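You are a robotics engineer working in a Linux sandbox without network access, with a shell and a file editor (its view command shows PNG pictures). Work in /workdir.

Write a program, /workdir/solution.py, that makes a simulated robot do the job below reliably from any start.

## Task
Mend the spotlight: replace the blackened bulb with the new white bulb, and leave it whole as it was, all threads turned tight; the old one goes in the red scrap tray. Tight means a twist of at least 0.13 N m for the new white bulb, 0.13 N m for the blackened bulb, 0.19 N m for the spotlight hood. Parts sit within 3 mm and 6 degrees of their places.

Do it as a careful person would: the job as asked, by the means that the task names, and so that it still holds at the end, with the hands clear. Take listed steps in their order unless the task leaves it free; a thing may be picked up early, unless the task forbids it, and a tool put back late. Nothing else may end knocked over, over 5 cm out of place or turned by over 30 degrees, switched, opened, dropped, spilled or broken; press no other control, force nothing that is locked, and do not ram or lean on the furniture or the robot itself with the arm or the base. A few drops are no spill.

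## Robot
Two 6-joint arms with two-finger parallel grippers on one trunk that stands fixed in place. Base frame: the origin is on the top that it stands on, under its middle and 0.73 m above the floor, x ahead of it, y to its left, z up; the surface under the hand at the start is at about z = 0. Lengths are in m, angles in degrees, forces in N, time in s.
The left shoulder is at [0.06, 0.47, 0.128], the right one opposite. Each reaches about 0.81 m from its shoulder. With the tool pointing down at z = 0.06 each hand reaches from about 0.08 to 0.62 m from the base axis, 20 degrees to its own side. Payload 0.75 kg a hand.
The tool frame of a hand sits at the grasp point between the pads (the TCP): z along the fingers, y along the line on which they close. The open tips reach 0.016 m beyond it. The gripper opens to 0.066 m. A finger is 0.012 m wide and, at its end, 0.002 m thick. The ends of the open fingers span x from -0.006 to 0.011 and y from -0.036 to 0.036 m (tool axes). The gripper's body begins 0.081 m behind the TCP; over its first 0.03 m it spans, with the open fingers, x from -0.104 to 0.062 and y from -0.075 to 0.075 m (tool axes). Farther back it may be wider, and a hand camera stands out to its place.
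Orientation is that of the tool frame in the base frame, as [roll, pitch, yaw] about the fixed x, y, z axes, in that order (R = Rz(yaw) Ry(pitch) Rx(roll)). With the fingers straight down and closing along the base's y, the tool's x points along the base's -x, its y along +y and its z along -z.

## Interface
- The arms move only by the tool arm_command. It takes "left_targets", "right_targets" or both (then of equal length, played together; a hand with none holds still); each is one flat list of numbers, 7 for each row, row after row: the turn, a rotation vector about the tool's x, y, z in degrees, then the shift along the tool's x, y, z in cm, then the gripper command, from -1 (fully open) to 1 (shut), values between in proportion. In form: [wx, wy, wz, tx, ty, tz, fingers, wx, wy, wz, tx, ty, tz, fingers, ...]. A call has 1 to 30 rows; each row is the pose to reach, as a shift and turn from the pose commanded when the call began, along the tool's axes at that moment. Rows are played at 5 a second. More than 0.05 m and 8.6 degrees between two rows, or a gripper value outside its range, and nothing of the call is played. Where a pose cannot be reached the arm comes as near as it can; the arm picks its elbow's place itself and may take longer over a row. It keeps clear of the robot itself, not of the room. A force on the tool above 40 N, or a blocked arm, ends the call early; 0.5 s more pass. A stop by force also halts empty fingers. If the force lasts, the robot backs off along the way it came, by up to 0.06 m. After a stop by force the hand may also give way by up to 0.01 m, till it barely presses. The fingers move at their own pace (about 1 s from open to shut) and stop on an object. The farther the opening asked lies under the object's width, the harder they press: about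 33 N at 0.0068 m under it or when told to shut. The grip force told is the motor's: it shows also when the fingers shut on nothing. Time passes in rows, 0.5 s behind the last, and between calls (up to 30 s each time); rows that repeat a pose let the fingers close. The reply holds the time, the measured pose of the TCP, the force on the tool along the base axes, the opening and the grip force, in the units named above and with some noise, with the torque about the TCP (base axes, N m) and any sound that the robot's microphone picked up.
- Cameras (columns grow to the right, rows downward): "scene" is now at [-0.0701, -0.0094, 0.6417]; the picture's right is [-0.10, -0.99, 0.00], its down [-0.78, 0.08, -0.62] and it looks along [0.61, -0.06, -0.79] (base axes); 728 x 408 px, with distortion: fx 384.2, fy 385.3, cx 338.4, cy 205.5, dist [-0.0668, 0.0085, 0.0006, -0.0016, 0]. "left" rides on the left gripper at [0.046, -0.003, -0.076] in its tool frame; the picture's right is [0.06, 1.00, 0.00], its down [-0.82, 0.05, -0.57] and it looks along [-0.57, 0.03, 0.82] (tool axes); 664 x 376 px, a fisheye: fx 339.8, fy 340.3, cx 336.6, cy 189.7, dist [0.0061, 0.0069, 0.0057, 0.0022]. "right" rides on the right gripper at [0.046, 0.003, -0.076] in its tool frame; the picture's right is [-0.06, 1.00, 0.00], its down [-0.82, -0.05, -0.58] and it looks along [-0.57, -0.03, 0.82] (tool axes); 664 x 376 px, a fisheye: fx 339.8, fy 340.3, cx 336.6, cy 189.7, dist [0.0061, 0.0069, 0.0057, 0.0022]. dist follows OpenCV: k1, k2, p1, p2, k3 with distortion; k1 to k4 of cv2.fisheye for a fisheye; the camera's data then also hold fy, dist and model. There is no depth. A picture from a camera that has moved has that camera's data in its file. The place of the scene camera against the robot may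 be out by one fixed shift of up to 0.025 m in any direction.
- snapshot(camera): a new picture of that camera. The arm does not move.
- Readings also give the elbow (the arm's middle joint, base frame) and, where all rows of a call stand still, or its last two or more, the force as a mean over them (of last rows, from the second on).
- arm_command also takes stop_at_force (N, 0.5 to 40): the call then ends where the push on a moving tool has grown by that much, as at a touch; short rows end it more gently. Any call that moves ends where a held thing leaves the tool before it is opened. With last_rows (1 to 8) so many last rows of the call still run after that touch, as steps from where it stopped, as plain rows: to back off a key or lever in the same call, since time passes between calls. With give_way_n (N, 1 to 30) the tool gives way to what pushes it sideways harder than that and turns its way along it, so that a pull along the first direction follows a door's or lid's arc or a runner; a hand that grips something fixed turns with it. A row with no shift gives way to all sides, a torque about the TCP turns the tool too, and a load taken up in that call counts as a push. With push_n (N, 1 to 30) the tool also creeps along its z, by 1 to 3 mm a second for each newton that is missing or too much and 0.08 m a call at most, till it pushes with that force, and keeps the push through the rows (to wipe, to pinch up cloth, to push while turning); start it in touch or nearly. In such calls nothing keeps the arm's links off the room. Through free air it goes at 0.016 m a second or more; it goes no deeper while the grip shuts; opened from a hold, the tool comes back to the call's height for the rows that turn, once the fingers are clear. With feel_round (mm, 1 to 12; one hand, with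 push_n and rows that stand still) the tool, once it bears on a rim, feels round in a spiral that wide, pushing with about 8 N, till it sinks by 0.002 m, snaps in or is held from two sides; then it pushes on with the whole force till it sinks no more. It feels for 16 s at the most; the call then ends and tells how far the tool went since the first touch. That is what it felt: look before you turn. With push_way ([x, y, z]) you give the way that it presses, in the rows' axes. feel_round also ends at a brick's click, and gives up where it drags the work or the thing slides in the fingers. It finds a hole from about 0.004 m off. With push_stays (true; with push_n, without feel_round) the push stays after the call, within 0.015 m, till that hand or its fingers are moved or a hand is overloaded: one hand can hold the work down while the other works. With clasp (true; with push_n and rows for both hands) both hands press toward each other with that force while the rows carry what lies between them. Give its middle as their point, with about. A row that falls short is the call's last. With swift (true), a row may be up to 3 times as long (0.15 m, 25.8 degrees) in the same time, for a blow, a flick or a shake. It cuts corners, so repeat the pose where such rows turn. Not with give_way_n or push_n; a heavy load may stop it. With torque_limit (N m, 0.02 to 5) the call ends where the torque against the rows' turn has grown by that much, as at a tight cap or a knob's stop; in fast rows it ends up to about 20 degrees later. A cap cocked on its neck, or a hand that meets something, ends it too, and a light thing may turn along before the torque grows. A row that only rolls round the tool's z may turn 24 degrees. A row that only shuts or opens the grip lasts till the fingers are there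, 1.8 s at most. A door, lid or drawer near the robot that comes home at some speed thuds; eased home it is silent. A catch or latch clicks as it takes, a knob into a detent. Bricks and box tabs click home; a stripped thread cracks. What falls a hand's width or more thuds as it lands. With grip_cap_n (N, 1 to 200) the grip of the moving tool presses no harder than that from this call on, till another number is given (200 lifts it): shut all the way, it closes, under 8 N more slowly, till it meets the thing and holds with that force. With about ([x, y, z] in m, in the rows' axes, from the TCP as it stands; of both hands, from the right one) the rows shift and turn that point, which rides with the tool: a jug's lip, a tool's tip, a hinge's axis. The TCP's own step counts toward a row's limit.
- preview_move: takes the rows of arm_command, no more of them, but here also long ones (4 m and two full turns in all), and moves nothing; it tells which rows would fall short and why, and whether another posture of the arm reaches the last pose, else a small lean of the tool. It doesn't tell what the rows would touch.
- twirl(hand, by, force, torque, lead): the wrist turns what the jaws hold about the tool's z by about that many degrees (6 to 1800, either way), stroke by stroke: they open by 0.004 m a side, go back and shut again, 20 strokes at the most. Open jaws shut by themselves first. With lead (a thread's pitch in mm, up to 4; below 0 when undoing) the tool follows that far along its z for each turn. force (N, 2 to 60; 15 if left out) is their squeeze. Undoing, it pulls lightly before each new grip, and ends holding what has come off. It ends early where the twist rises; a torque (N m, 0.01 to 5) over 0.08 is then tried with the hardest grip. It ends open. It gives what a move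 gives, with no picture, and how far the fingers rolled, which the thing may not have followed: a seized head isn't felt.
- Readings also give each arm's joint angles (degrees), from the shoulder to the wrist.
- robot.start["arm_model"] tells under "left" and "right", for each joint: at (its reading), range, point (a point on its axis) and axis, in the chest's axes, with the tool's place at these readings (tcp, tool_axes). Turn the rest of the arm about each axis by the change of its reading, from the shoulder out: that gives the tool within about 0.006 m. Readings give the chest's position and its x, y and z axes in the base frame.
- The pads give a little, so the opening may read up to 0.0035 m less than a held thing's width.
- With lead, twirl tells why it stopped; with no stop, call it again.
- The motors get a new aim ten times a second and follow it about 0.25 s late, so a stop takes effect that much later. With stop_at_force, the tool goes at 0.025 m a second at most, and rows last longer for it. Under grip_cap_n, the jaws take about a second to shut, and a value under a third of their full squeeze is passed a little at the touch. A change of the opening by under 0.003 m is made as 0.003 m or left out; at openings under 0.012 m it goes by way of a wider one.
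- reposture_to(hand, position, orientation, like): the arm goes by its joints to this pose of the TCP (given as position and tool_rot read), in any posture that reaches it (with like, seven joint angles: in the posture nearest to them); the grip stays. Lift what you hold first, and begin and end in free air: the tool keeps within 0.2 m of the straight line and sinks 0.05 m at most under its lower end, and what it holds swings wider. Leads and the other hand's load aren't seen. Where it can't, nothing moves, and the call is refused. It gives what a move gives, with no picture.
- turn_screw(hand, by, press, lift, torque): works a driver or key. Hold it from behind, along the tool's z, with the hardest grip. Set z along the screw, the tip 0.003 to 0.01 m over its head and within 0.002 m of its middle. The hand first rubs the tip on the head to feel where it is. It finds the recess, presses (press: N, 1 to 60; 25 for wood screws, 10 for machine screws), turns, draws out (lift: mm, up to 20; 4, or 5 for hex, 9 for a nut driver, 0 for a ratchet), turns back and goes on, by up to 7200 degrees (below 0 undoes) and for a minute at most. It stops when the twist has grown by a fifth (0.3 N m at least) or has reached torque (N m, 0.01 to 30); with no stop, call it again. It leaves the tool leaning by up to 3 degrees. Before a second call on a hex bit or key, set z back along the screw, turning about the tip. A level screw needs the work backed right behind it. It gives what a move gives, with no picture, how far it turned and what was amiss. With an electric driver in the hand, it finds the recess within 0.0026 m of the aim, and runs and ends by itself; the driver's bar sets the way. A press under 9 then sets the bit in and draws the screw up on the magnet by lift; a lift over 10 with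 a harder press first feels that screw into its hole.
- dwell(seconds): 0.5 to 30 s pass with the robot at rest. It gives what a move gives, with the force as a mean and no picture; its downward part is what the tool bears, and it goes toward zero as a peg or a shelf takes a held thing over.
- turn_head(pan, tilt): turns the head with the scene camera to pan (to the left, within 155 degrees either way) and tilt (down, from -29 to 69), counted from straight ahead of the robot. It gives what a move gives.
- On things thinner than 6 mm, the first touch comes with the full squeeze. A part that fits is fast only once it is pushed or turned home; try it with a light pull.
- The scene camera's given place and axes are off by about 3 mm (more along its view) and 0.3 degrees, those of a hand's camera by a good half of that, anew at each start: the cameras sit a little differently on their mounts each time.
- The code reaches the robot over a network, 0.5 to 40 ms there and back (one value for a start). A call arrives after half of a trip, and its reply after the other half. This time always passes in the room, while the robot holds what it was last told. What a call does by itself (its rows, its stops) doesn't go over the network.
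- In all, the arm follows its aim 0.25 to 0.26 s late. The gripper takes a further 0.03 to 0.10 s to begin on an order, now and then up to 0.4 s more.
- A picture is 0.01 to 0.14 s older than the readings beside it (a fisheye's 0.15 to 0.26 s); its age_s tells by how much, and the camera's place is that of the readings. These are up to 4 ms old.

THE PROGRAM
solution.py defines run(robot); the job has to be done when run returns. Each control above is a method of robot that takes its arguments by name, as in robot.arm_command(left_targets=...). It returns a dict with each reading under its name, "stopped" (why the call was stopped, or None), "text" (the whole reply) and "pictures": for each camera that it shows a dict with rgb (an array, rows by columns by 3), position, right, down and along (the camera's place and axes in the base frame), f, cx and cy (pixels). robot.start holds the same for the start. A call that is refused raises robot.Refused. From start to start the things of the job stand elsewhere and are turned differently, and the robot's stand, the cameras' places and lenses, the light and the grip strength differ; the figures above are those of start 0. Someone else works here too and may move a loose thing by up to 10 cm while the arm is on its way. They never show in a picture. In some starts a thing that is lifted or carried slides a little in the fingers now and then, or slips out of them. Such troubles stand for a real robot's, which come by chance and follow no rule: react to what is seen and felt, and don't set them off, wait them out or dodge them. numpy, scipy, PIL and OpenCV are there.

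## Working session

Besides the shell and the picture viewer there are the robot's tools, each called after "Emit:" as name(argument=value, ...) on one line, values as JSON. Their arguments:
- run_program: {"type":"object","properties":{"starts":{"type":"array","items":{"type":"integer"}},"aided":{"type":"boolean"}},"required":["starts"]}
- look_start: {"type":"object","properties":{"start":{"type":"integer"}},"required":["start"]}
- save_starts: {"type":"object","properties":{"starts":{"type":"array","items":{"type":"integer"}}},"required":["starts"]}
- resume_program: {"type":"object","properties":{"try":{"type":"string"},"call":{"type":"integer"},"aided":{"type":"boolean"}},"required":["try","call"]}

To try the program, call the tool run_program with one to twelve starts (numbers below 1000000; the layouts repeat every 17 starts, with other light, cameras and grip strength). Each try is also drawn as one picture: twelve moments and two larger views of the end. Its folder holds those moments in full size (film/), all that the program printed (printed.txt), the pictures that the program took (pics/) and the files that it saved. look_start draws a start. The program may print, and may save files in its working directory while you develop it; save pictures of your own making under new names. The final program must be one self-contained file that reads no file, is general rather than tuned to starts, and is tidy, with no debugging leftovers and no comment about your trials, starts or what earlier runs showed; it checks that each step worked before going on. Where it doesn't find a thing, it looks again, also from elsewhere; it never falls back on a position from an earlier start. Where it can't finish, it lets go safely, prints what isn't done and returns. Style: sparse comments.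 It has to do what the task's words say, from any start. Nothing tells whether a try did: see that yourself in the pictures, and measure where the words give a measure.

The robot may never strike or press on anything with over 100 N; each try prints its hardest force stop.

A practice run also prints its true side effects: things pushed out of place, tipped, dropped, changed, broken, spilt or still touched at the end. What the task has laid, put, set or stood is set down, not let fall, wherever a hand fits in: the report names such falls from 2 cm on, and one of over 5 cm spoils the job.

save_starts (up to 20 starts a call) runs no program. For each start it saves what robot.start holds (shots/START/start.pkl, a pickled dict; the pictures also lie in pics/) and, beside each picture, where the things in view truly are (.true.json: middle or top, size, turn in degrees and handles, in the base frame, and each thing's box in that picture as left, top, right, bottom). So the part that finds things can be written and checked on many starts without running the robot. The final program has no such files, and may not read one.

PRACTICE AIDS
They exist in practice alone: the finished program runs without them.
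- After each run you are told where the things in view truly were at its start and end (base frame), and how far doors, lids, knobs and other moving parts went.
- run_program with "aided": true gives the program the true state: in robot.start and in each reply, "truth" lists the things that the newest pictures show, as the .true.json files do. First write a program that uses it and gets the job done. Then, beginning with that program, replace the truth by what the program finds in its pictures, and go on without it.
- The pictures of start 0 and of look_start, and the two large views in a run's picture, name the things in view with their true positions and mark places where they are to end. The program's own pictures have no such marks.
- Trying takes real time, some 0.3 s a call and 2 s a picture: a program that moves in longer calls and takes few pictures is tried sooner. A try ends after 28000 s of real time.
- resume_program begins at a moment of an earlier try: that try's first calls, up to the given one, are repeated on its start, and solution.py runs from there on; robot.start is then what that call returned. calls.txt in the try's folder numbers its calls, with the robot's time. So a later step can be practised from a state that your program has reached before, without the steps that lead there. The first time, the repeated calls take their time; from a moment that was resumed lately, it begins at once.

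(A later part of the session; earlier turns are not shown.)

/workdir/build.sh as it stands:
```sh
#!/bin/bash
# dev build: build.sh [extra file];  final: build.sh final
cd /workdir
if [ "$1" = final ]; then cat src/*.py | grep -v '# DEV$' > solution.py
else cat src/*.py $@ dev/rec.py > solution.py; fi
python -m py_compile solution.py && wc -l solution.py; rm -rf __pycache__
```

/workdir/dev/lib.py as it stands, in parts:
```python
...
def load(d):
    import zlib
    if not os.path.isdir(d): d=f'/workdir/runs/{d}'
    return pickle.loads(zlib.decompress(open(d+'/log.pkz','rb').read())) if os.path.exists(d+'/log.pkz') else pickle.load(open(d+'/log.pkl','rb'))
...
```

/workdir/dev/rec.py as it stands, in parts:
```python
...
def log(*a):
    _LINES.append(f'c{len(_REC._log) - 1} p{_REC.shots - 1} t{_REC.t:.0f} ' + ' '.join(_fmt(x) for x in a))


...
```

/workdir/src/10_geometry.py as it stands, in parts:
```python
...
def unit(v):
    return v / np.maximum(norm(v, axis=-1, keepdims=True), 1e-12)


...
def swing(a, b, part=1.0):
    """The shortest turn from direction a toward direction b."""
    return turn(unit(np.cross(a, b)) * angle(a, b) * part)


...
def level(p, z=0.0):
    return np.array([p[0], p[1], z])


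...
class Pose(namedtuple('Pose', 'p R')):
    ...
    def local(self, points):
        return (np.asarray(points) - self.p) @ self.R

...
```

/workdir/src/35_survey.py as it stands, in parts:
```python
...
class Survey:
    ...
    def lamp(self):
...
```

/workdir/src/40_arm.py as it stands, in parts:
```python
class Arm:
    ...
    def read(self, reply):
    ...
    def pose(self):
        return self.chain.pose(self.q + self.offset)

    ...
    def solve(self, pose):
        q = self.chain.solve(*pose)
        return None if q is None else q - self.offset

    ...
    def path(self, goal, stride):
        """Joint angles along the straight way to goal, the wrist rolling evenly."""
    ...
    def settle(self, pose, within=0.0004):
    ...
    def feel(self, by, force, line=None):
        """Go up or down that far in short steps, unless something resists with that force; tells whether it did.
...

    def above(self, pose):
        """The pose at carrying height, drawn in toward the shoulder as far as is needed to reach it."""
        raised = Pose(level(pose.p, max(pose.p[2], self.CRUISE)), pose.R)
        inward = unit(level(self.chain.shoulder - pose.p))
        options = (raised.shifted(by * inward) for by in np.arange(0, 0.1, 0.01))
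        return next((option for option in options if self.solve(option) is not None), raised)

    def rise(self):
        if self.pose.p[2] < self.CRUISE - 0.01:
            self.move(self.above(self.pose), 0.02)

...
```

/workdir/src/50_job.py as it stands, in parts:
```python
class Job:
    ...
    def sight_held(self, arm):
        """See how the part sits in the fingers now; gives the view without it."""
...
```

```bash
cd /workdir && cat src/50_job.py; cat dev/rec.py
```

```text
class Job:
    def __init__(self, robot):
        self.robot = robot
        self.arms = [Arm(robot, side) for side in ('left', 'right')]
        self.hood = Part('hood', HOOD, 0.0305, HOOD_SEAT, 33, HOOD_PITCH, 0.42)
        self.lens = Part('lens', LENS, 0.0185, NECK_TOP, 22)
        self.old = Part('blackened bulb', OLD_BULB, 0.051, BULB_SEAT, 28, BULB_PITCH)
        self.new = Part('new bulb', NEW_BULB, 0.051, BULB_SEAT, 28, BULB_PITCH, 0.32)
        self.stack = [self.old, self.lens, self.hood]
        self.head_shift = np.zeros(3)
        self.lamp = self.tray = self.holder = self.survey = self.heights = None

    # What stands where

    def solids(self, but=None):
        top = max([NECK_TOP] + [part.seat + part.shape.height for part in self.stack if part is not but])
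        found = [(self.lamp, solid) for solid in (Solid(0, 0, 0, 0, 0.029, top), FOOT_SOLID, PLATE_SOLID)]
        if self.tray:
            found += [(self.tray, solid) for solid in TRAY_WALLS + [TRAY_FLOOR]]
        if self.holder:
            found += [(self.holder, BOARD_SOLID), (self.holder, RING_SOLID)]
        loose = [part for part in (self.hood, self.lens, self.new) if part.pose and part not in self.stack]
        return found + [part.solid() for part in loose if part is not but]

    def hulls(self):
        return [pose.at(solid.hull()) for pose, solid in self.solids()]

    def look_round(self):
        for arm in self.arms:
            self.park(arm)
        for pan, tilt in ((0, 66), (20, 58), (-20, 58)):
            self.robot.turn_head(pan=pan, tilt=tilt)
            self.robot.dwell(seconds=0.5)
            view = View(self.robot.snapshot(camera='scene')['pictures']['scene'])
            view.p += self.head_shift
            survey = Survey(view)
            lamp = survey.lamp()
            if lamp:
                break
        else:
            raise Trouble('the spotlight is not in sight')
        self.survey, self.lamp = survey, standing(view.on_level(view.project(lamp.p), 0), lamp.yaw)
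        self.tray, self.holder = survey.tray(), survey.holder()
        view.blank(*self.hulls()[:2])
        self.heights = survey.heights(self.hulls())
        log('survey', self.lamp.p, self.lamp.yaw, self.tray and self.tray.p, self.holder and self.holder.p)  # DEV

    def true_up(self, arm, first):
        """Work out an arm's joint errors from a look at the lamp; the first arm also places the head camera."""
        out = level(self.lamp.p - arm.chain.shoulder)
        for back, height in ((0.07, 0.17), (0.11, 0.2)):
            reach = min(norm(out) - back, 0.52)
            self.go(arm, Pose(level(arm.chain.shoulder, height) + reach * unit(out), pointing_down(yaw_of(out))))
            view, top = arm.look(), self.lamp.at(Z * WHOLE_LAMP.height)
            guesses = [self.lamp] + [self.lamp.turned(turn(3 * way), top) for way in circle(6)]
            seen, score = locate(view, WHOLE_LAMP, guesses, 0.045, (0.02, 5), (12, 8, 6, 4, 3, 2), 8)
            mark(view, WHOLE_LAMP, seen, score)  # DEV
            if score > 0.6:
                break
        else:
            raise Trouble(f'the {arm.side} camera does not show the spotlight')
        if first:
            self.head_shift += level(seen.p - self.lamp.p)
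            self.lamp = standing(level(seen.p), self.lamp.yaw)
        q = arm.chain.follow(*(self.lamp @ seen.inverse() @ arm.pose), arm.q)
        log('true_up', arm.side, score, q - arm.q, 1000 * self.head_shift)  # DEV
        if q is None or np.abs(q - arm.q).max() > 10:
            raise Trouble('the spotlight has been moved')
        arm.offset = q - arm.q

    # Moving

    def park(self, arm):
        home = Pose(np.array([0.28, arm.chain.shoulder[1], 0.24]), pointing_down(0))
        if norm(arm.pose.p - home.p) > 0.04:
            arm.travel(home)

    def go(self, arm, goal):
        self.park(self.arms[arm is self.arms[0]])
        arm.travel(goal)

    def nearest_arm(self, p):
        return min(self.arms, key=lambda arm: norm(p - arm.chain.shoulder))

    def ease(self, arm, tool, part):
        """How well the arm can hold this pose with its fingers open round the part; -inf if not at all."""
        lean = angle(tool.axis, -Z)
        if lean > 58:
            return -np.inf
        fingers = np.vstack([finger_hull(side, part.opening) for side in (1, -1)])
        points = tool.at(np.vstack([fingers, HAND]))
        gaps = np.min([solid.distance(pose.local(points)) for pose, solid in self.solids(part)]
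                      + [points[:, 2] - in_grid(self.heights, points), norm(points[:, :2], axis=1) - 0.03], 0)
        gap = min(gaps[:len(fingers)].min(), gaps[len(fingers):].min() / 3, 0.008)
        q = arm.solve(tool) if gap > 0.0015 else None
        if q is None:
            return -np.inf
        stretch = norm(tool.at(-0.2 * Z) - arm.chain.shoulder)
        return gap / 0.004 - lean / 100 - abs(q[3]) / 200 - (q[5] / 200) ** 4 - max(stretch - 0.55, 0) / 0.04

    def easiest(self, arm, part, poses, grip):
        """Of the part's poses, each spun every way about its axis, the one that suits the arm best."""
        options = [pose.spun(by) for pose in poses for by in range(0, 360, 12)]
        return max(((self.ease(arm, pose @ grip.inverse(), part), pose) for pose in options),
                   key=lambda entry: entry[0], default=(-np.inf, None))

    # Seeing parts

    def inspect(self, part, p):
        arm = self.nearest_arm(p)
        hover = Pose(np.array([-0.02, 0, 0]), part.grip().R)
        for height in (0.1, 0.15):
            ease, place = self.easiest(arm, part, [standing(level(p, height))], hover)
            if ease > -np.inf:
                self.go(arm, place @ hover.inverse())
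                view, slack = arm.look(), (0.01, 10)
                fit = locate(view, part.shape, part.resting_poses(p), 0.025, slack, count=12)
                pose, score = polish(view, part.shape, fit, slack)
                mark(view, part.shape, pose, score)  # DEV
                log('inspect', part.name, score, pose.at(Z * 0.032), yaw_of(pose.axis), angle(pose.axis, Z))  # DEV
                if score > 0.58:
                    part.pose = pose
                    return True
        return False

    def find(self, part):
        for again in (False, True):
            if again:
                self.look_round()
            for p in self.survey.candidates(part, self.hulls(), (self.holder or self.lamp).p)[:1 + 3 * again]:
                if self.inspect(part, p):
                    return
        raise Trouble(f'the {part.name} is not in sight')

    def sight_loose(self, arm, part, span):
        view = arm.look()
        flat = part.shape.outline is None and part.pose.axis[2] > 0.9
        guess = part.pose.turned(swing(part.pose.axis, Z), part.pose.p) if flat else part.pose
        pose, score = locate(view, part.shape, [guess], span, (0.004, 0.1 if flat else 5))
        mark(view, part.shape, pose, score)  # DEV
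        log('sight', part.name, score, 1000 * pose.p, 1000 * (pose.p - part.pose.p), angle(pose.axis, Z))  # DEV
        part.pose = pose if score > 0.42 else None
        if part.pose is None:
            raise Trouble(f'the {part.name} is not where it was')

    def sight_lamp(self, arm, span):
        """See where the lamp is, and how far its uppermost part stands proud of its seat."""
        view, part, slack = arm.look(), self.stack[-1], (0.004, 1)
        first = locate(view, lamp_with(part.shape, part.seat + part.proud), [self.lamp], span, slack)[0]
        heights = np.arange(-0.0015, TURNS * part.pitch + 0.005, 0.00075)
        fits = [refine(view, lamp_with(part.shape, part.seat + z), first, slack, (3, 2, 2)) for z in heights]
        best = np.argmax([score for _, score in fits])
        pose, score = fits[best]
        mark(view, (part.shape, part.seat + heights[best]), pose, score)  # DEV
        log('lamp+', part.name, score, 1000 * heights[best], 1000 * pose.at(Z * 0.09), pose.yaw, angle(pose.axis, Z))  # DEV
        if score < 0.45:
            raise Trouble('the spotlight is not as it was')
        part.proud = heights[best]
        waist = pose.at(Z * (part.seat + part.proud + part.waist))
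        self.lamp, part.pose = standing(level(waist), pose.yaw), standing(waist - Z * part.waist)

    def sight_held(self, arm):
        """See how the part sits in the fingers now; gives the view without it."""
        view, part = arm.look(), arm.held
        guess, slack = arm.pose @ arm.grip, (0.003, 5)
        fit = refine(view, part.shape, guess, slack, (8, 6, 4, 3, 2, 2))
        pose, score = polish(view, part.shape, fit, slack)
        mark(view, part.shape, pose, score)  # DEV
        log('held', part.name, score, 1000 * (arm.pose.local(pose.p) - arm.grip.p), angle(pose.axis, guess.axis))  # DEV
        if score < 0.45:
            raise Trouble(f'the {part.name} does not sit right in the fingers')
        arm.grip = arm.pose.inverse() @ pose.spun_like(guess)
        view.blank(pose.at(part.shape.hull()))
        return view

    # Taking and putting down

    def close_in(self, arm, part, grip, span=0.003):
        """Bring the open fingers round the part by eye, and shut them."""
        for _ in range(4):
            if part in self.stack:
                self.sight_lamp(arm, span)
            else:
                self.sight_loose(arm, part, span)
            goal = part.pose.spun_like(arm.pose @ grip) @ grip.inverse()
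            if norm(goal.p - arm.pose.p) > 0.008:
                span = 0.003
                arm.settle(goal.shifted(goal.axis * (goal.axis @ (arm.pose.p - goal.p))), 0.0015)
                arm.move(goal, 0.006)
            else:
                arm.settle(goal)
                break
        arm.jaws(0, grip_cap_n=part.squeeze)
        log('shut', part.name, arm.width, arm.force, 1000 * arm.pose.local(goal.p))  # DEV
        if abs(arm.width + 0.0015 - part.width) > 0.003:
            arm.jaws(part.opening)
            raise Trouble(f'the fingers missed the {part.name}')
        arm.held, arm.grip = part, grip

    def grasp(self, arm, part, pose, lean=0.0):
        grip = part.grip(lean)
        goal = pose @ grip.inverse()
        arm.opening = part.opening
        self.go(arm, goal.shifted(-0.045 * goal.axis))
        self.close_in(arm, part, grip, 0.015)

    def release(self, arm):
        part, arm.held = arm.held, None
        part.pose = arm.pose @ arm.grip
        arm.jaws(part.opening)

    def withdraw(self, arm):
        back = arm.pose.shifted(-0.035 * arm.pose.axis)
        if arm.solve(back) is not None:
            arm.move(back, 0.008)
        arm.rise()

    def lift(self, arm):
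        arm.held.pose = None
        raised = arm.pose.shifted(0.045 * Z)
        if arm.solve(raised) is not None:
            arm.move(raised, 0.006)
        arm.rise()

    def regrip(self, arm, wrist):
        part = arm.held
        self.release(arm)
        arm.roll(wrist - arm.wrist)
        self.close_in(arm, part, part.grip())

    def over_lamp(self, arm, z, wrist):
        """An upright pose on the lamp's axis that the hand grips with its wrist rolled so far."""
        return standing(level(self.lamp.p, z), yaw_of(arm.chain.shoulder - self.lamp.p) - wrist)

    def take_off(self, arm, part):
        self.grasp(arm, part, self.over_lamp(arm, part.seat + part.proud, 150 if part.pitch else 0))
        if part.pitch:
            self.unscrew(arm, part)
        self.stack.remove(part)
        self.lift(arm)

    def unscrew(self, arm, part):
        for stroke in range(10):
            if stroke:
                self.regrip(arm, 155)
            else:
                arm.roll(-60, -part.pitch / 6, 6)
            by = -155 - arm.wrist
            free = arm.roll(by, part.pitch * by / 360, torque_limit=0.2)
            nearly_off = part.proud > (TURNS - 1.1) * part.pitch or stroke > 2
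            if (nearly_off or not free) and not arm.feel(0.007, 7):
                return
        raise Trouble(f'the {part.name} does not come off')

    def set_down(self, arm, pose):
        self.go(arm, pose.shifted(0.04 * Z) @ arm.grip.inverse())
        self.sight_held(arm)
        goal = pose @ arm.grip.inverse()
        arm.settle(goal.shifted(0.008 * Z), 0.002)
        arm.feel(-0.011 if arm.held.shape.outline else -0.02, 4)
        log('touch', 1000 * (arm.pose.p - goal.p))  # DEV
        self.release(arm)
        self.withdraw(arm)

    def free_spots(self, arm, near, but=None):
        room = self.survey.room()
        for pose, solid in self.solids(but):
            room = np.minimum(room, solid.distance(pose.local(GRID)))
        reach = norm(GRID - level(arm.chain.shoulder), axis=-1)
        merit = 8 * np.minimum(room, 0.08) - norm(GRID - level(near), axis=-1)
        if self.new.pose and self.new is not but:
            behind = level(self.new.pose.p) + 0.14 * unit(level(self.new.pose.axis))
            merit += 3 * np.minimum(norm(GRID - behind, axis=-1), 0.15)
        merit[(room < 0.05) | (np.abs(reach - 0.37) > 0.14) | (norm(GRID, axis=-1) < 0.17) | (GRID[..., 0] < 0.06)] = -9
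        for _ in range(4):
            if merit.max() > -9:
                spot = GRID[np.unravel_index(merit.argmax(), merit.shape)]
                merit[norm(GRID - spot, axis=-1) < 0.05] = -9
                yield spot

    def holding(self, part):
        return next((arm for arm in self.arms if arm.held is part), None)

    def pick_up(self, part, ways):
        """Take a loose part in the easiest of these ways (arm, lean, merit); gives the arm, or None."""
        plans = []
        for arm, lean, merit in ways:
            ease, pose = self.easiest(arm, part, [part.pose], part.grip(lean))
            plans.append((ease + merit, arm, pose, lean))
        ease, arm, pose, lean = max(plans, key=lambda plan: plan[0])
        log('pick', part.name, arm.side, lean, [plan[0] for plan in plans])  # DEV
        if ease == -np.inf:
            return None
        self.grasp(arm, part, pose, lean)
        self.lift(arm)
        return arm

    def fetch(self, part, arm):
        """Gives an arm that holds the part."""
        if self.holding(part):
            return self.holding(part)
        if part in self.stack:
            self.take_off(arm, part)
            return arm
        if part.pose is None:
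            self.find(part)
        if not self.pick_up(part, [(arm, 0, 0)]):
            raise Trouble(f'the {part.name} cannot be reached')
        return arm

    # The steps

    def get_bearings(self):
        for arm in self.arms:
            if arm.mount is None:
                self.park(arm)
                arm.anchor()
                arm.find_camera()
        self.look_round()
        worker = self.nearest_arm(self.lamp.p)
        self.true_up(worker, True)
        self.true_up(self.arms[worker is self.arms[0]], False)
        self.look_round()
        self.find(self.new)

    def set_aside(self, part):
        arm = self.fetch(part, self.nearest_arm(self.lamp.p))
        for spot in self.free_spots(arm, self.lamp.p):
            ease, pose = self.easiest(arm, part, [standing(spot)], arm.grip)
            log('spot', spot, ease)  # DEV
            if ease > -np.inf:
                return self.set_down(arm, pose)
        raise Trouble(f'there is no room to put the {part.name} down')

    def scrap(self):
        part = self.old
        arm = self.nearest_arm(self.tray.p)
        if norm(level(self.lamp.p - arm.chain.shoulder)) > 0.54:
            arm = self.nearest_arm(self.lamp.p)
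        arm = self.fetch(part, arm)
        options = []
        for tilt in (35, 45, 52):
            poses = [leaning(self.tray.at(Z * 0.005) - 0.025 * heading(yaw), 0, yaw, tilt) for yaw in range(0, 360, 20)]
            ease, pose = self.easiest(arm, part, poses, arm.grip)
            options.append((ease + tilt / 40, pose))
        ease, pose = max(options, key=lambda entry: entry[0])
        log('tray plan', arm.side, ease, angle(pose.axis, Z))  # DEV
        if ease == -np.inf:
            raise Trouble('the tray cannot be reached')
        self.set_down(arm, pose)
        arm.look()

    def over_socket(self, arm, grip):
        return self.easiest(arm, self.new, [self.lamp.shifted(Z * (BULB_SEAT + TURNS * BULB_PITCH))], grip)

    def lay_handy(self, arm, ways):
        """Lay the held bulb down so that it can be taken in one of these ways."""
        part = arm.held
        taker, lean, _ = max(ways, key=lambda way: way[2] - abs(way[1] - 42) / 6)
        for spot in self.free_spots(taker, arm.pose.p, part):
            plans = []
            for yaw in range(0, 360, 20):
                pose = leaning(level(spot, 0.0205), part.waist, yaw, 75)
                ease, spun = self.easiest(arm, part, [pose], arm.grip)
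                plans.append((ease + 2 * self.easiest(taker, part, [pose], part.grip(lean))[0], spun))
            ease, pose = max(plans, key=lambda plan: plan[0])
            log('handy', spot, ease, yaw_of(pose.axis))  # DEV
            if ease > -np.inf:
                self.set_down(arm, pose)
                part.pose = None
                self.inspect(part, spot)
                return
        raise Trouble('there is no room to turn the new bulb round')

    def take_bulb(self):
        """Take the new bulb so that the hand can stand it in the socket; gives the arm."""
        part = self.new
        ways = [(arm, lean, self.over_socket(arm, part.grip(lean))[0] - lean / 30)
                for arm in self.arms for lean in (30, 36, 42, 48, 54)]
        anyhow = [(arm, lean, 0) for arm in self.arms for lean in (45, 65, 80, 95, -65, -80, -95)]
        for _ in range(3):
            if part.pose is None and not self.holding(part):
                self.find(part)
            arm = self.holding(part) or self.pick_up(part, ways) or self.pick_up(part, anyhow)
            if arm is None:
                break
            if arm.grip.p[0] > 0 and self.over_socket(arm, arm.grip)[0] > -np.inf:
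                return arm
            self.lay_handy(arm, ways)
        raise Trouble('the new bulb cannot be taken')

    def stand_bulb(self):
        part, arm = self.new, self.take_bulb()
        upright = self.over_socket(arm, arm.grip)[1]
        asides = [Pose(upright.at([0.09, y, 0.065]), upright.R) @ arm.grip.inverse() for y in (-0.055, 0.055)]
        self.go(arm, max(asides, key=lambda tool: self.ease(arm, tool, part)))
        for span in (0.02, 0.005, 0.002):
            view = self.sight_held(arm)
            lamp, score = locate(view, OPEN_LAMP, [self.lamp], span, (0.004, 1))
            mark(view, OPEN_LAMP, lamp, score)  # DEV
            log('lamp', score, 1000 * lamp.at(Z * 0.05), angle(lamp.axis, Z))  # DEV
            if score < 0.4:
                raise Trouble('the spotlight is not where it was')
            self.lamp = standing(level(lamp.at(Z * 0.05)), lamp.yaw)
            goal = Pose(lamp.at(Z * 0.053), lamp.R).spun_like(upright) @ arm.grip.inverse()
            if span > 0.01:
                arm.settle(goal.shifted(0.04 * Z), 0.002)
            arm.settle(goal)
        arm.feel(-0.03, 7)
        log('tip', 1000 * lamp.local((arm.pose @ arm.grip).p))  # DEV
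        self.sight_held(arm)
        log('tip', 1000 * lamp.local((arm.pose @ arm.grip).p))  # DEV
        self.release(arm)
        self.stack.append(part)
        part.proud = TURNS * part.pitch
        self.withdraw(arm)

    def tighten(self, arm, part):
        for _ in range(12):
            starting = part.proud > (TURNS - 0.4) * part.pitch
            if starting:
                arm.feel(-0.006, 7)
            by = min(150 - arm.wrist, 150 if starting else 360)
            free = arm.roll(by, part.pitch * by / 360, torque_limit=0.15)
            while not free and arm.twist < part.twist and arm.wrist < 165:
                arm.roll(3)
            if arm.twist >= part.twist:
                self.release(arm)
                self.sight_lamp(arm, 0.003)
                self.withdraw(arm)
                return
            self.regrip(arm, -155)
        raise Trouble(f'the {part.name} does not tighten')

    def screw_bulb(self):
        arm, part = self.nearest_arm(self.lamp.p), self.new
        self.grasp(arm, part, self.over_lamp(arm, part.seat + part.proud, -50))
        self.tighten(arm, part)

    def put_back(self, part):
        arm = self.fetch(part, self.nearest_arm(self.lamp.p))
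        top = self.stack[-1].seat + self.stack[-1].shape.height
        pose = self.over_lamp(arm, 0, -50)
        self.go(arm, pose.shifted(Z * (top + 0.015)) @ arm.grip.inverse())
        view = self.sight_held(arm)
        lamp, score = locate(view, LAMP_BASE, [self.lamp], 0.01, (0.003, 0.5))
        mark(view, LAMP_BASE, lamp, score)  # DEV
        log('lamp', score, 1000 * lamp.at(Z * 0.09), angle(lamp.axis, Z))  # DEV
        goal = pose.shifted(Z * (top + 0.004)) @ arm.grip.inverse()
        arm.settle(goal)
        arm.feel(-0.06, 5, goal)
        log('base', 1000 * self.lamp.local((arm.pose @ arm.grip).p))  # DEV
        if (arm.pose @ arm.grip).p[2] > part.seat + TURNS * part.pitch + 0.003:
            raise Trouble(f'the {part.name} does not go on')
        self.stack.append(part)
        part.proud = TURNS * part.pitch
        if part.pitch:
            self.tighten(arm, part)
        else:
            self.release(arm)
            self.sight_lamp(arm, 0.003)
            self.withdraw(arm)


def run(robot):
    job = Job(robot)
    job.get_bearings()
    job.set_aside(job.hood)
    job.set_aside(job.lens)
    job.scrap()
    job.stand_bulb()
    job.screw_bulb()
    job.put_back(job.lens)
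    job.put_back(job.hood)
    job.look_round()


import pickle, time, traceback
_REC = None
_LINES = []
_NAMES = {id(v): k for k, v in list(globals().items()) if isinstance(v, Shape)}


def _fmt(a):
    if isinstance(a, np.ndarray):
        return np.array2string(a, precision=3 if np.abs(a).max(initial=0) < 1 else 1, suppress_small=True, max_line_width=200)
    if isinstance(a, (float, np.floating)):
        return f'{a:.4g}'
    if isinstance(a, (list, tuple)):
        return '[' + ' '.join(_fmt(x) for x in a) + ']'
    return str(a)


def log(*a):
    _LINES.append(f'c{len(_REC._log) - 1} p{_REC.shots - 1} t{_REC.t:.0f} ' + ' '.join(_fmt(x) for x in a))


def keep(view, arm=None):
    _REC.note('view', p=view.p.copy(), R=view.R.copy(), tool=None if arm is None else tuple(arm.pose))


def mark(view, shape, pose, score):
    _REC.note('fit', shape=_NAMES.get(id(shape)) or f'lamp_with({_NAMES[id(shape[0])]},{float(shape[1])})', pose=tuple(pose), score=score, clear=np.packbits(view.clear > 0.5))


def truth():
    return {t['name']: t for t in _REC._log[-1][2].get('truth', [])}


class Rec:
    def __init__(self, robot):
        self._r = robot
        self.start = robot.start
        self.Refused = robot.Refused
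        self._log = []
        self.shots, self.t = 0, 0
        self._add('start', {}, robot.start)

    def _add(self, name, kw, r):
        r = dict(r)
        r['pictures'] = {c: {k: v for k, v in p.items() if k != 'rgb'} for c, p in r.get('pictures', {}).items()}
        self._log.append((name, kw, r))
        self.shots += name == 'snapshot'
        self.t = r.get('t', self.t)
        if r.get('stopped') or 'sound' in r.get('text', '') or 'out of reach' in r.get('text', ''):
            log('REPLY', r.get('stopped'), [k + ':' + str(v)[:80] for k, v in r.items() if 'sound' in k or 'reach' in k])

    def note(self, tag, **kw):
        self._log[-1][2].setdefault('notes', []).append((tag, kw))

    def save(self):
        import zlib
        open('log.txt', 'w').write('\n'.join(_LINES) + '\n')
        open('log.pkz', 'wb').write(zlib.compress(pickle.dumps(self._log)))

    def __getattr__(self, name):
        f = getattr(self._r, name)

        def call(**kw):
            r = f(**kw)
            self._add(name, kw, r)
            return r
        return call


_main = run


def run(robot):
    global _REC
    _REC = Rec(robot)
    try:
        _main(_REC)
    except Exception as e:
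        where = ' '.join(f'{f.name}:{f.lineno}' for f in traceback.extract_tb(e.__traceback__)[2:])
        log('CRASH', repr(e), where)
        print('CRASH', repr(e), where)
    finally:
        log('END cpu', time.process_time())
        _REC.save()
```

```bash
cd /workdir && ls runs | tail -20; tail -30 runs/020_start10/log.txt; tail -5 runs/020_start10/calls.txt; cat dev/fits.py
```

```text
015_start15
015_start3
015_start4
015_start7
015_start8
015_start9
016_start1
016_start11
016_start3
016_start8
017_start0
018_start0
018_start1
018_start10
018_start5
019_start5
019_start6
020_start0
020_start10
020_start5
c307 p35 t398   trim [ 0.324  0.341 -0.182] [-0.445  0.765  0.319] [ 1.2 -2.8 -1.1]
c308 p35 t399   trim [-0.877 -0.134  0.15 ] [-0.7  1.1  0.3] [ 0.9 -2.1 -1.2]
c309 p35 t400   trim [1.1 0.3 0.6] [-0.568  0.553  0.551] [ 2.  -2.  -1.2]
c310 p35 t400   trim [-0.265 -0.368  0.737] [-0.747  0.966  0.653] [ 0.5 -2.5 -1.4]
c312 p36 t402 held new bulb 0.5587 [ 0.036 -0.255 -0.028] 0.3063
c312 p36 t402 lamp 0.7449 [284.1 -31.5  50.4] 0.8302
c313 p36 t402   settle [-2.6 -0.4 -1.4] [ 0.063  0.299 -0.426] [-0.9  4.1 -0.5]
c314 p36 t403   settle [-0.728 -0.469 -0.858] [0.06  0.063 0.068] [-0.7  0.7  0. ]
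c315 p36 t404   trim [ 2.1  0.4 -0.4] [ 0.248 -0.671  0.129] [-0.5  1.2 -1. ]
c316 p36 t405   trim [-0.447 -0.532 -0.568] [-0.022  0.279  0.467] [-0.7  1.9 -1.3]
c317 p36 t405   trim [-0.253 -0.616 -0.378] [-0.02   0.284  0.665] [ 0.6  1.2 -1.8]
c318 p36 t406   trim [ 0.611 -0.612 -0.07 ] [-0.027  0.035  0.565] [-0.4  0.8 -1.5]
c319 p36 t407   trim [ 0.439 -0.743  0.031] [-0.056  0.105  0.598] [ 0.   0.3 -1.2]
c320 p36 t408   trim [-2.2  2.1 -2.1] [0.658 0.725 0.425] [-0.6  0.7 -0.9]
c321 p36 t408   trim [ 0.424 -0.162  0.632] [ 0.238 -0.105  0.159] [-0.1  0.5  0.2]
c322 p36 t409   feel [-0. -0.] -2.414 [-0.1  0.   1.1]
c323 p36 t410   feel [-0. -0.] -6.028 [ 0.2 -0.2  0. ]
c324 p36 t411   feel [-0. -0.] -6.839 [0.7 0.4 2.2]
c325 p36 t412   feel [-0. -0.] -8.742 [0.1 0.  1.5]
c326 p36 t412   feel [-0. -0.] -9.855 [0.1 0.1 2. ]
c327 p36 t413   feel [-0. -0.] -11.56 [0.3 0.2 0.8]
c328 p36 t414   feel [-0. -0.] -14.18 [ 0.6 -1.1  0.9]
c329 p36 t414   feel [-0. -0.] -16.19 [ 0.1 -1.3  1.4]
c330 p36 t415   feel [-0. -0.] -18.82 [-0.2  0.1  1.2]
c331 p36 t416   feel [-0. -0.] -20.22 [-2.   3.2  5.8]
c332 p36 t417   feel [-0. -0.] -20.22 [-4.3 10.2 11.3]
c332 p36 t417 tip [ 0.5 -0.3 33.4]
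c334 p37 t418 held new bulb 0.4273 [ 0.098 -0.072 -0.016] 0.1869
c334 p37 t418 CRASH Trouble('the new bulb does not sit right in the fingers') stand_bulb:1202 sight_held:962
c334 p37 t418 END cpu 21.04
330 415.1 s arm_command
331 415.8 s arm_command
332 416.6 s arm_command
333 417.6 s dwell
334 417.6 s snapshot
"""fits.py run:pic run:pic ... [cols=3 scale=.8]  -> pics/a.png with the marked fits"""
from lib import *
def viewof(run,k,cache={}):
    if run not in cache:
        d=glob.glob(f'/workdir/runs/{run}')[0] if '_' in run else glob.glob(f'/workdir/runs/{run}_*')[0]
        L=load(d); fs=sorted([f for f in glob.glob(d+'/pics/*.png') if int(os.path.basename(f).split('_')[0])>0],key=lambda f:int(os.path.basename(f).split('_')[0]))
        cache[run]=(fs,[r for n,kw,r in L if n=='snapshot'])
    fs,S=cache[run]; v=View(loadpic(fs[k])); v.fits=[]; v.truth={t['name']:t for t in S[k].get('truth',[])}; v.clear0=v.clear.copy()
    for tag,kw in S[k].get('notes',[]):
        if tag=='view': v.p,v.R=kw['p'],kw['R']; v.tool=kw['tool'] and Pose(*kw['tool'])
        if tag=='fit':
            c=np.float32(np.unpackbits(kw['clear'])[:v.clear.size].reshape(v.clear.shape)); v.fits.append((eval(kw['shape']),Pose(*kw['pose']),kw['score'],c))
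    if v.fits: v.clear=v.fits[0][3]
    return v
if __name__=='__main__':
    kw=dict(cols=3,scale=.8); out=[]; run=None
    for a in sys.argv[1:]:
        if '=' in a: k,x=a.split('='); kw[k]=eval(x); continue
        if ':' in a: run,a=a.split(':')
        v=viewof(run,int(a)); im=show(v,[(s,p) for s,p,_,_ in v.fits if s],1)
        cv2.putText(im,f'{run} p{a} '+' '.join(f'{f[2]:.2f}' for f in v.fits),(5,im.shape[0]-8),0,.6,(255,255,0),2); out.append(im)
    mont(out,**kw)
```

```bash
cd /workdir && tail -22 runs/020_start0/log.txt; tail -5 runs/020_start0/calls.txt; ls runs/020_start0 runs/020_start0/film
```

```text
c56 p9 t87   roll 310.3 154.9 0.002021 [ 0.3 -0.8  0.5] 0.066 [282.4 -41.6  99.8]
c58 p10 t88 lamp+ hood 0.7586 3 [282.1 -41.3  88.9] 3.766 0.3279
c59 p10 t89   settle [-0.6 -0.3  2. ] [-0.071  0.07  -0.123] [ 1.1  1.4 -2.9]
c60 p10 t90   settle [-0.321  0.826 -0.146] [ 0.308 -0.231  0.399] [0.7 1.7 1.7]
c61 p10 t90   trim [-0.3  0.3 -1.1] [ 0.311 -0.128  0.407] [0.5 2.9 0.4]
c62 p10 t91   trim [-0.3  0.2 -1.1] [ 0.211 -0.125  0.404] [ 0.4 -0.5 -1.2]
c63 p10 t92 shut hood 0.0564 [-1.5 -2.1 -0.1] [ 1.1 -0.  -0.9]
c64 p10 t96   roll -309.6 -154.3 -0.03415 [-1.3 -2.5  4.2] 0.0564 [281.6 -42.3 103.2]
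c65 p10 t97   feel [-0. -0.] 0.1013 [  0.3   0.3 -10.7]
c67 p10 t102   roll 309.9 154.9 -0.009426 [ 0.7  0.5 -0.5] 0.066 [282.8 -40.7 108.6]
c69 p11 t103 lamp+ hood 0.7726 4.5 [282.1 -41.3  88.9] 3.922 0.2175
c70 p11 t104   settle [0.334 0.208 0.497] [ 0.21  -0.341 -0.073] [-0.3  0.4  1.1]
c71 p11 t105 shut hood 0.057 [-1.1 -1.9  2.8] [-0.094 -0.127 -0.621]
c72 p11 t109   roll -310 -154.7 0.004469 [0.8 2.6 4. ] 0.057 [282.7 -41.7 104.2]
c73 p11 t109   feel [-0. -0.] 0.1166 [ 1.2  1.2 -2.5]
c74 p11 t110   feel [-0. -0.] 2.316 [ 1.   4.8 -3. ]
c75 p11 t111   feel [-0. -0.] 4.935 [ 0.8  0.1 -2.5]
c76 p11 t111   feel [-0. -0.] 6.639 [ 0.1  0.  -1.8]
c77 p11 t112   feel [-0. -0.] 9.139 [ 0.3  0.3 -2.5]
c78 p11 t114 REPLY stopped in row 7 (right hand): the held thing left the tool; the commanded pose is now the measured one []
c78 p11 t114 CRASH Trouble('the right arm was stopped: stopped in row 7 (right hand): the held thing left the tool; the commanded pose is now the measured one') set_aside:1118 fetch:1094 take_off:1031 lift:1013 move:691
c78 p11 t114 END cpu 5.874
74 110.0 s arm_command
75 110.7 s arm_command
76 111.4 s arm_command
77 112.1 s arm_command
78 113.8 s arm_command
runs/020_start0:
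calls.txt
film
film.png
log.pkz
log.txt
pics
printed.txt
solution.py

runs/020_start0/film:
00_0s.png
01_12s.png
02_17s.png
03_29s.png
04_37s.png
05_52s.png
06_58s.png
07_70s.png
08_82s.png
09_96s.png
10_102s.png
11_114s.png
```

```bash
cd /workdir && grep -l "left the tool" runs/*/log.txt runs/*/printed.txt; python - <<'E'
import re
p='src/40_arm.py'; s=open(p).read()
a=s.index('    def above(self, pose):'); b=s.index('    def rise(self):')
s=s[:a]+'''    def above(self, pose):
        """The pose at carrying height, righted and drawn in as far as is needed to reach it."""
        raised, inward = level(pose.p, max(pose.p[2], self.CRUISE)), unit(level(self.chain.shoulder - pose.p))
        options = [Pose(raised + by * inward, swing(pose.axis, -Z, part) @ pose.R)
                   for part in (0, 0.25, 0.5, 1) for by in np.arange(0, 0.1, 0.01)]
        return next((option for option in options if self.solve(option) is not None), options[0])

'''+s[b:]
open(p,'w').write(s)
p='src/50_job.py'; s=open(p).read()
s=s.replace('''        self.sight_held(arm)
        log('tip', 1000 * lamp.local((arm.pose @ arm.grip).p))  # DEV
''','')
s=s.replace('''            arm.settle(goal)
        arm.feel(-0.03, 7)''','''            arm.settle(goal, 0.001)
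        arm.feel(-0.03, 7)''')
open(p,'w').write(s)
E
./build.sh
```

```text
runs/020_start0/log.txt
runs/011_start0/printed.txt
runs/020_start0/printed.txt
1349 solution.py
```

Emit:
run_program(starts=[10,1,5], aided=true)

```text
start 10: the program ran to its end; ended at 284 s after 210 calls; force stops 0; side effects: none; picture: runs/021_start10/film.png
truly, at the start (base frame, m): swivel spotlight middle [0.321, -0.035, 0.034], turned -93.0 degrees; frosted lens middle [0.276, -0.032, 0.099], turned -93.0 degrees; new white bulb middle [0.215, -0.262, 0.018], turned 46.0 degrees; spotlight hood middle [0.276, -0.032, 0.086], turned -93.0 degrees; dud tray top [0.291, 0.182, 0.004], turned -121.0 degrees; red scrap tray middle [0.291, 0.182, 0.015], turned -121.0 degrees; bulb board middle [0.254, -0.228, 0.015], turned -60.0 degrees; leaflet middle [0.565, 0.008, 0.133], turned -96.0 degrees
truly, at the end (base frame, m): swivel spotlight middle [0.32, -0.036, 0.034], turned -93.0 degrees; reflector collar middle [0.402, -0.272, 0.014], turned -133.0 degrees; frosted lens middle [0.402, -0.272, 0.031], turned -133.0 degrees; new white bulb middle [0.215, -0.262, 0.018], turned 46.0 degrees; spotlight hood middle [0.12, -0.135, 0.026], turned -86.0 degrees; blackened bulb middle [0.297, 0.194, 0.019], turned -136.0 degrees; dud tray top [0.291, 0.183, 0.004], turned -121.0 degrees; bulb board middle [0.254, -0.228, 0.015], turned -60.0 degrees; yellow napkin middle [0.287, 0.592, 0.023], its own corners [[0.274, 0.602, 0.007], [0.323, 0.527, 0.005], [0.292, 0.556, 0.046], [0.3, 0.644, 0.005]], 15% lying open; white linen tub middle [0.3, 0.595, 0.015], turned -90.0 degrees; red scrap tray middle [0.291, 0.183, 0.015], turned -121.0 degrees
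CRASH Trouble('the right arm was stopped: out of reach') stand_bulb:1184 take_bulb:1175 pick_up:1085 grasp:996 close_in:980 move:691

start 1: the program ran to its end; ended at 329 s after 232 calls; force stops 0; side effects: new bulb is still touched; picture: runs/021_start1/film.png
truly, at the start (base frame, m): swivel spotlight middle [0.165, -0.058, 0.034], turned -90.0 degrees; frosted lens middle [0.12, -0.058, 0.099], turned -90.0 degrees; new white bulb middle [0.215, -0.256, 0.018], turned -43.0 degrees; spotlight hood middle [0.12, -0.058, 0.086], turned -90.0 degrees; dud tray top [0.287, 0.208, 0.004], turned -95.0 degrees; bulb board middle [0.271, -0.258, 0.015], turned -74.0 degrees; red scrap tray middle [0.287, 0.208, 0.015], turned -95.0 degrees; leaflet middle [0.56, 0.023, 0.133], turned -106.0 degrees
truly, at the end (base frame, m): swivel spotlight middle [0.165, -0.058, 0.034], turned -90.0 degrees; reflector collar middle [0.072, -0.253, 0.014], turned -77.0 degrees; frosted lens middle [0.071, -0.253, 0.031], turned -77.0 degrees; new white bulb middle [0.128, -0.059, 0.089], turned 11.0 degrees; spotlight hood middle [0.335, -0.056, 0.026], turned -104.0 degrees; blackened bulb middle [0.277, 0.226, 0.019], turned -31.0 degrees; dud tray top [0.287, 0.208, 0.004], turned -95.0 degrees; yellow napkin middle [0.287, 0.592, 0.023], its own corners [[0.274, 0.602, 0.007], [0.323, 0.527, 0.005], [0.292, 0.556, 0.046], [0.3, 0.644, 0.005]], 15% lying open; bulb board middle [0.271, -0.258, 0.015], turned -74.0 degrees; white linen tub middle [0.3, 0.595, 0.015], turned -90.0 degrees; red scrap tray middle [0.287, 0.208, 0.015], turned -95.0 degrees; leaflet middle [0.56, 0.023, 0.133], turned -106.0 degrees
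CRASH Trouble('the new bulb does not sit right in the fingers') stand_bulb:1189 sight_held:962

start 5: the program ran to its end; ended at 302 s after 219 calls; force stops 0; side effects: new bulb is still touched; picture: runs/021_start5/film.png
truly, at the start (base frame, m): swivel spotlight middle [0.311, -0.023, 0.034], turned -96.0 degrees; frosted lens middle [0.266, -0.019, 0.099], turned -96.0 degrees; new white bulb middle [0.301, -0.199, 0.015], turned -110.0 degrees; spotlight hood middle [0.266, -0.019, 0.086], turned -96.0 degrees; dud tray top [0.288, 0.179, 0.004], turned -70.0 degrees; red scrap tray middle [0.288, 0.179, 0.015], turned -70.0 degrees; leaflet middle [0.573, -0.023, 0.133], turned -99.0 degrees; bulb board middle [0.208, -0.236, 0.015], turned -69.0 degrees
truly, at the end (base frame, m): swivel spotlight middle [0.31, -0.023, 0.034], turned -96.0 degrees; reflector collar middle [0.312, -0.337, 0.014], turned -127.0 degrees; frosted lens middle [0.312, -0.337, 0.031], turned -127.0 degrees; new white bulb middle [0.2, 0.014, 0.142], turned -165.0 degrees; spotlight hood middle [0.093, -0.144, 0.026], turned -78.0 degrees; blackened bulb middle [0.296, 0.218, 0.019], turned -118.0 degrees; red scrap tray middle [0.288, 0.179, 0.015], turned -70.0 degrees; yellow napkin middle [0.287, 0.592, 0.023], its own corners [[0.274, 0.602, 0.007], [0.323, 0.527, 0.005], [0.292, 0.556, 0.046], [0.3, 0.644, 0.005]], 15% lying open; white linen tub middle [0.3, 0.595, 0.015], turned -90.0 degrees; bulb board middle [0.208, -0.236, 0.015], turned -69.0 degrees; leaflet middle [0.573, -0.023, 0.133], turned -99.0 degrees
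CRASH Trouble('the right arm does not reach [0.204 0.077 0.159]') stand_bulb:1187 go:871 travel:746 move:681
```

```bash
cd /workdir; for s in 10 1 5; do echo == $s; tail -14 runs/021_start$s/log.txt | cut -c1-220; done
```

```text
== 10
c192 p21 t259   feel [-0. -0.] -0.298 [0.1 0.9 0.5]
c193 p21 t260   feel [-0. -0.] -4.206 [0.4 0.8 1.6]
c194 p21 t261   feel [-0. -0.] -5.405 [0.9 1.8 1.1]
c195 p21 t262   feel [-0. -0.] -8.11 [0.  1.8 0.7]
c196 p21 t262   feel [-0. -0.] -8.709 [-0.9 -1.2  2.5]
c197 p21 t263   feel [-0. -0.] -8.911 [0.  0.6 3.6]
c198 p21 t264   feel [-0. -0.] -8.908 [-1.4 -2.3  4.8]
c198 p21 t264 touch [ 0.336  0.634 -0.554]
c203 p22 t270 pick new bulb right 54 [-inf -inf -inf -inf -inf -inf -inf -inf -inf -0.7165]
c208 p23 t282 sight new bulb 0.5999 [ 240.5 -239.8   14.9] [-2.7  1.2 -0.7] 83.61
c209 p23 t282   settle [-0.  -1.2 -1. ] [-0.01   0.225 -0.055] [ 0.5 -2.1 -0.7]
c210 p23 t284 REPLY None [right hand out of reach, approached as far as the arm can:row 3 (row 3: the arm would meet the robot's body; short by 0.007 m and 0.0 degr]
c210 p23 t284 CRASH Trouble('the right arm was stopped: out of reach') stand_bulb:1184 take_bulb:1175 pick_up:1085 grasp:996 close_in:980 move:691
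c210 p23 t284 END cpu 13.49
== 1
c215 p24 t308   trim [ 0.088 -0.69  -0.385] [-0.201 -0.009 -0.07 ] [-1.   0.8  1.6]
c216 p24 t309   trim [ 0.2 -0.9 -1.7] [-0.267  0.053 -0.11 ] [0.5 0.6 1.1]
c217 p24 t309   trim [ 0.1  1.1 -2.9] [0.263 0.116 0.084] [0.8 2.  0.6]
c218 p24 t310   trim [-0.2  0.4 -2.8] [ 0.064  0.161 -0.011] [-0.4  0.3  0.9]
c219 p24 t311   trim [-0.2  0.3 -2.8] [ 0.064  0.161 -0.01 ] [ 0.3 -0.4  0.1]
c220 p24 t312 shut new bulb 0.0374 [0.3 1.4 3.6] [ 1.4 -0.8 -2.1]
c227 p25 t323 held new bulb 0.4562 [ 1.7 -0.3 -2.2] 0.368
c227 p25 t323 lamp 0.5098 [118.7 -50.5  46.9] 0.4501
c228 p25 t326   settle [ 0.096  0.349 -0.998] [0.159 0.265 0.133] [ 2.8  3.7 -1.5]
c229 p25 t327   settle [0.  0.4 2.7] [-0.277 -0.026 -0.286] [0.3 0.3 0.8]
c230 p25 t328   settle [-0.667  0.402  0.133] [ 0.245  0.147 -0.104] [0.9 1.3 1.2]
c232 p26 t329 held new bulb 0.4041 [-0.275 -0.314  0.377] 0.5468
c232 p26 t329 CRASH Trouble('the new bulb does not sit right in the fingers') stand_bulb:1189 sight_held:962
c232 p26 t329 END cpu 15.01
== 5
c196 p22 t269   settle [-0.901  0.401  0.642] [ 0.148  0.297 -0.151] [-2.7  4.1  1.4]
c197 p22 t270   feel [-0. -0.] -2.373 [-2.4  0.8  0.6]
c198 p22 t270   feel [-0. -0.] -4.065 [ 0.5 -0.2  1.3]
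c199 p22 t271   feel [-0. -0.] -5.959 [ 1.2 -0.5  0.9]
c200 p22 t272   feel [-0. -0.] -7.748 [-0.9 -0.4  0.7]
c201 p22 t273   feel [-0. -0.] -9.646 [ 0.9 -1.2  3.2]
c202 p22 t273   feel [-0. -0.] -9.753 [ 1.4 -1.4  6.9]
c202 p22 t273 touch [-0.3 -0.1 -1.4]
c206 p23 t278 pick new bulb right 54 [-inf -inf -inf -inf -inf -inf -inf -inf -inf -0.5435]
c211 p24 t286 sight new bulb 0.7357 [ 269.  -189.5    5.7] [ 0.  -0.6  1.8] 73.06
c214 p25 t290 sight new bulb 0.6689 [ 269.2 -190.     6.2] [ 0.186 -0.413  0.448] 73.09
c215 p25 t291 shut new bulb 0.0375 [-1.9 -1.8  1.9] [-0.7  0.5 -1.2]
c219 p25 t302 CRASH Trouble('the right arm does not reach [0.204 0.077 0.159]') stand_bulb:1187 go:871 travel:746 move:681
c219 p25 t302 END cpu 15.36
```

```bash
cd /workdir && ls -t dev | head -20; cat dev/lib.py; python - <<'E'
import sys; sys.path.insert(0,'dev')
from lib import *
L=load('/workdir/runs/021_start10')
r=L[-1][2]; print(r['text'])
E
```

```text
fits.py
rec.py
c5.py
c4.py
x3.py
c3.py
c2.py
b7.py
lib.py
c1.py
x2.py
b6.py
b5.py
b4.py
b3.py
b2.py
b1.py
x1.py
layouts.pkl
e9.py
import sys; sys.path.insert(0,'/workdir/dev')
from tools import *
import time, copy
for _f in sorted(glob.glob('/workdir/src/*.py')): exec(compile(open(_f).read(),_f,'exec'))
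from scipy.optimize import least_squares
LAY=pickle.load(open('/workdir/dev/layouts.pkl','rb'))
def rpy(a): return Rotation.from_euler('xyz',a,degrees=True).as_matrix()
def load(d):
    import zlib
    if not os.path.isdir(d): d=f'/workdir/runs/{d}'
    return pickle.loads(zlib.decompress(open(d+'/log.pkz','rb').read())) if os.path.exists(d+'/log.pkz') else pickle.load(open(d+'/log.pkl','rb'))
def shots(run):
    """views of a run with .side,.tool(read pose),.width,.truth,.call"""
    d=f'/workdir/runs/{run}'
    if not os.path.isdir(d): d=glob.glob(d+'*')[0]
    L=load(d)
    fs=sorted([f for f in glob.glob(d+'/pics/*.png') if not os.path.basename(f).startswith('000')],key=lambda f:int(os.path.basename(f).split('_')[0]))
    out=[];last=L[0][2];k=0
    for i,(n,kw,r) in enumerate(L):
        if n=='snapshot':
            if k>=len(fs): break
            v=View(loadpic(fs[k])); v.file=fs[k]; k+=1; s=v.side=kw['camera']; v.call=i; v.truth={t['name']:t for t in r.get('truth',[])}; v.notes=r.get('notes',[]); v.reply=last
            if s!='scene': v.tool=Pose(np.array(last[s+'_position']),rpy(last[s+'_tool_rot'])); v.width=last[s+'_gripper_width']
            out.append(v)
        elif 'left_position' in r: last=r
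    return out
def show(v,items,scale=2,crop=None):
    sets=[]
    good=[];bad=[]
    for shape,pose in items:
        P,uv,n,s=trace(v,shape,pose); o,g=v.edge_offsets(uv,n,s,2); vis=sample(v.clear,uv)>.5; g=(g>.4)&(np.abs(o)<1)
        good+=list(uv[vis&g]); bad+=list(uv[vis&~g])
    img=(v.rgb*(0.7+0.3*v.clear[...,None])+[0,0,40]*(1-v.clear[...,None])).astype(np.uint8)
    return dots(v,[bad,good],scale,crop,img)
ID=Pose(np.zeros(3),np.eye(3))
def mount_of(v):
    w=copy.copy(v); w.p,w.R=v.tool.inverse()@Pose(v.p,v.R)
    f,sc=locate(w,FINGERS,[ID],0.006,(0.003,0.2))
    return f.inverse()@Pose(w.p,w.R)
def start_mounts(s):
    st=pickle.load(open(f'/workdir/shots/{s}/start.pkl','rb')); M={}
    for side in ('left','right'):
        v=View(st['pictures'][side]); v.tool=Pose(np.array(st[side+'_position']),rpy(st[side+'_tool_rot'])); M[side]=mount_of(v)
    return M
def prep(V,M=None):
    M=M or {}
    for v in V:
        if v.side=='scene': continue
        if v.side not in M: M[v.side]=mount_of(v)
        v.p,v.R=v.tool@M[v.side]
        for s in (1,-1): v.blank(v.tool.at(finger_hull(s,v.width)))
    return V
def bundle(make,d,V,reaches=(4,3,2,2),slack=(0.02,5),free=None,prior=.05):
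    """refine shape dimensions d (dict, mm) over views having .pose"""
    d=dict(d); free=free or list(d)
    for reach in reaches:
        S=make({k:x/1000 for k,x in d.items()}); A=np.eye(len(free))*prior; b=np.zeros(len(free)); rs=[]
        Sk=[make({k:(x+0.01*(k==f))/1000 for k,x in d.items()}) for f in free]
        for v in V:
            v.pose,v.sc=refine(v,S,v.pose,slack,(reach,reach))
            P,uv,n,sg=trace(v,S,v.pose); o,g=v.edge_offsets(uv,n,sg,reach); g=g*(sample(v.clear,uv)>.5)
            pull=np.stack([((v.project(P+1e-5*e)-uv)*n).sum(1) for e in np.eye(3)],1)/1e-5
            J=np.hstack([pull,np.cross(P-v.pose.p,pull)]); eye=v.pose.local(v.p); K=[]
            for s2 in Sk:
                E2=np.vstack([s2.marks,s2.contour(eye)]) if s2.outline else s2.marks
                Q=v.pose.at(E2[:,:3]); j=norm(Q[None]-P[:,None],axis=2).argmin(1)
                K.append(np.clip(((v.project(Q[j])-uv)*n).sum(1)/0.01,-8,8)*(norm(Q[j]-P,axis=1)<3e-4))
            w=g/np.sqrt(1+(o/(reach/3))**2); K=np.array(K).T*w[:,None]; J=J*w[:,None]
            K=K-J@np.linalg.lstsq(J,K,rcond=1e-6)[0]; A+=K.T@K; b+=K.T@(o*w); rs+=list(o[g>.4])
        z=np.linalg.solve(A,b)
        for f,x in zip(free,z): d[f]+=x
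    sd=np.sqrt(np.diag(np.linalg.inv(A)))
    print({k:(round(d[k],2),round(float(s),2)) for k,s in zip(free,sd)}.__repr__().replace('np.float64',''),'res',np.median(np.abs(rs)),'share',np.percentile([v.sc for v in V],[0,10,50]).round(2))
    return d
def log(*a): print('  ',*a,end=';')

def mark(*a): pass
def keep(*a): pass
t: 283.6
left_position: [0.2706, 0.4713, 0.2445]
left_tool_rot: [178.6, 1.3, 177.6]
left_wrist_force: [0.3, -0.1, 1.5]
left_wrist_torque: [0.02, 0.0, 0.01]
left_gripper_width: 0.0659
left_grip_force: 0.0
left_joint angles: [0.9, -29.0, 0.0, 114.2, -1.3, 93.4, -1.7]
left_elbow: [-0.0331, 0.471, 0.419]
right_position: [0.1694, -0.2701, 0.0535]
right_tool_rot: [152.1, -28.0, 52.5]
right_wrist_force: [-0.2, 1.0, 2.0]
right_wrist_torque: [-0.06, -0.02, -0.07]
right_gripper_width: 0.0507
right_grip_force: 0.0
right_joint angles: [94.6, -12.6, 0.0, 151.0, -50.2, 54.6, -95.9]
right_elbow: [0.061, -0.477, 0.434]
right hand out of reach, approached as far as the arm can: row 3 (row 3: the arm would meet the robot's body; short by 0.007 m and 0.0 degrees)
right joints allow a turn about the tool's z of: [270.0, -80.0]
chest position: [0.0001, 0.0001, 0.1279]
chest axes: [[1.0, 0.0, 0.0], [0.0, 1.0, 0.0], [0.0, 0.0, 1.0]]
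head pan, tilt: [0.1, 65.9]
```

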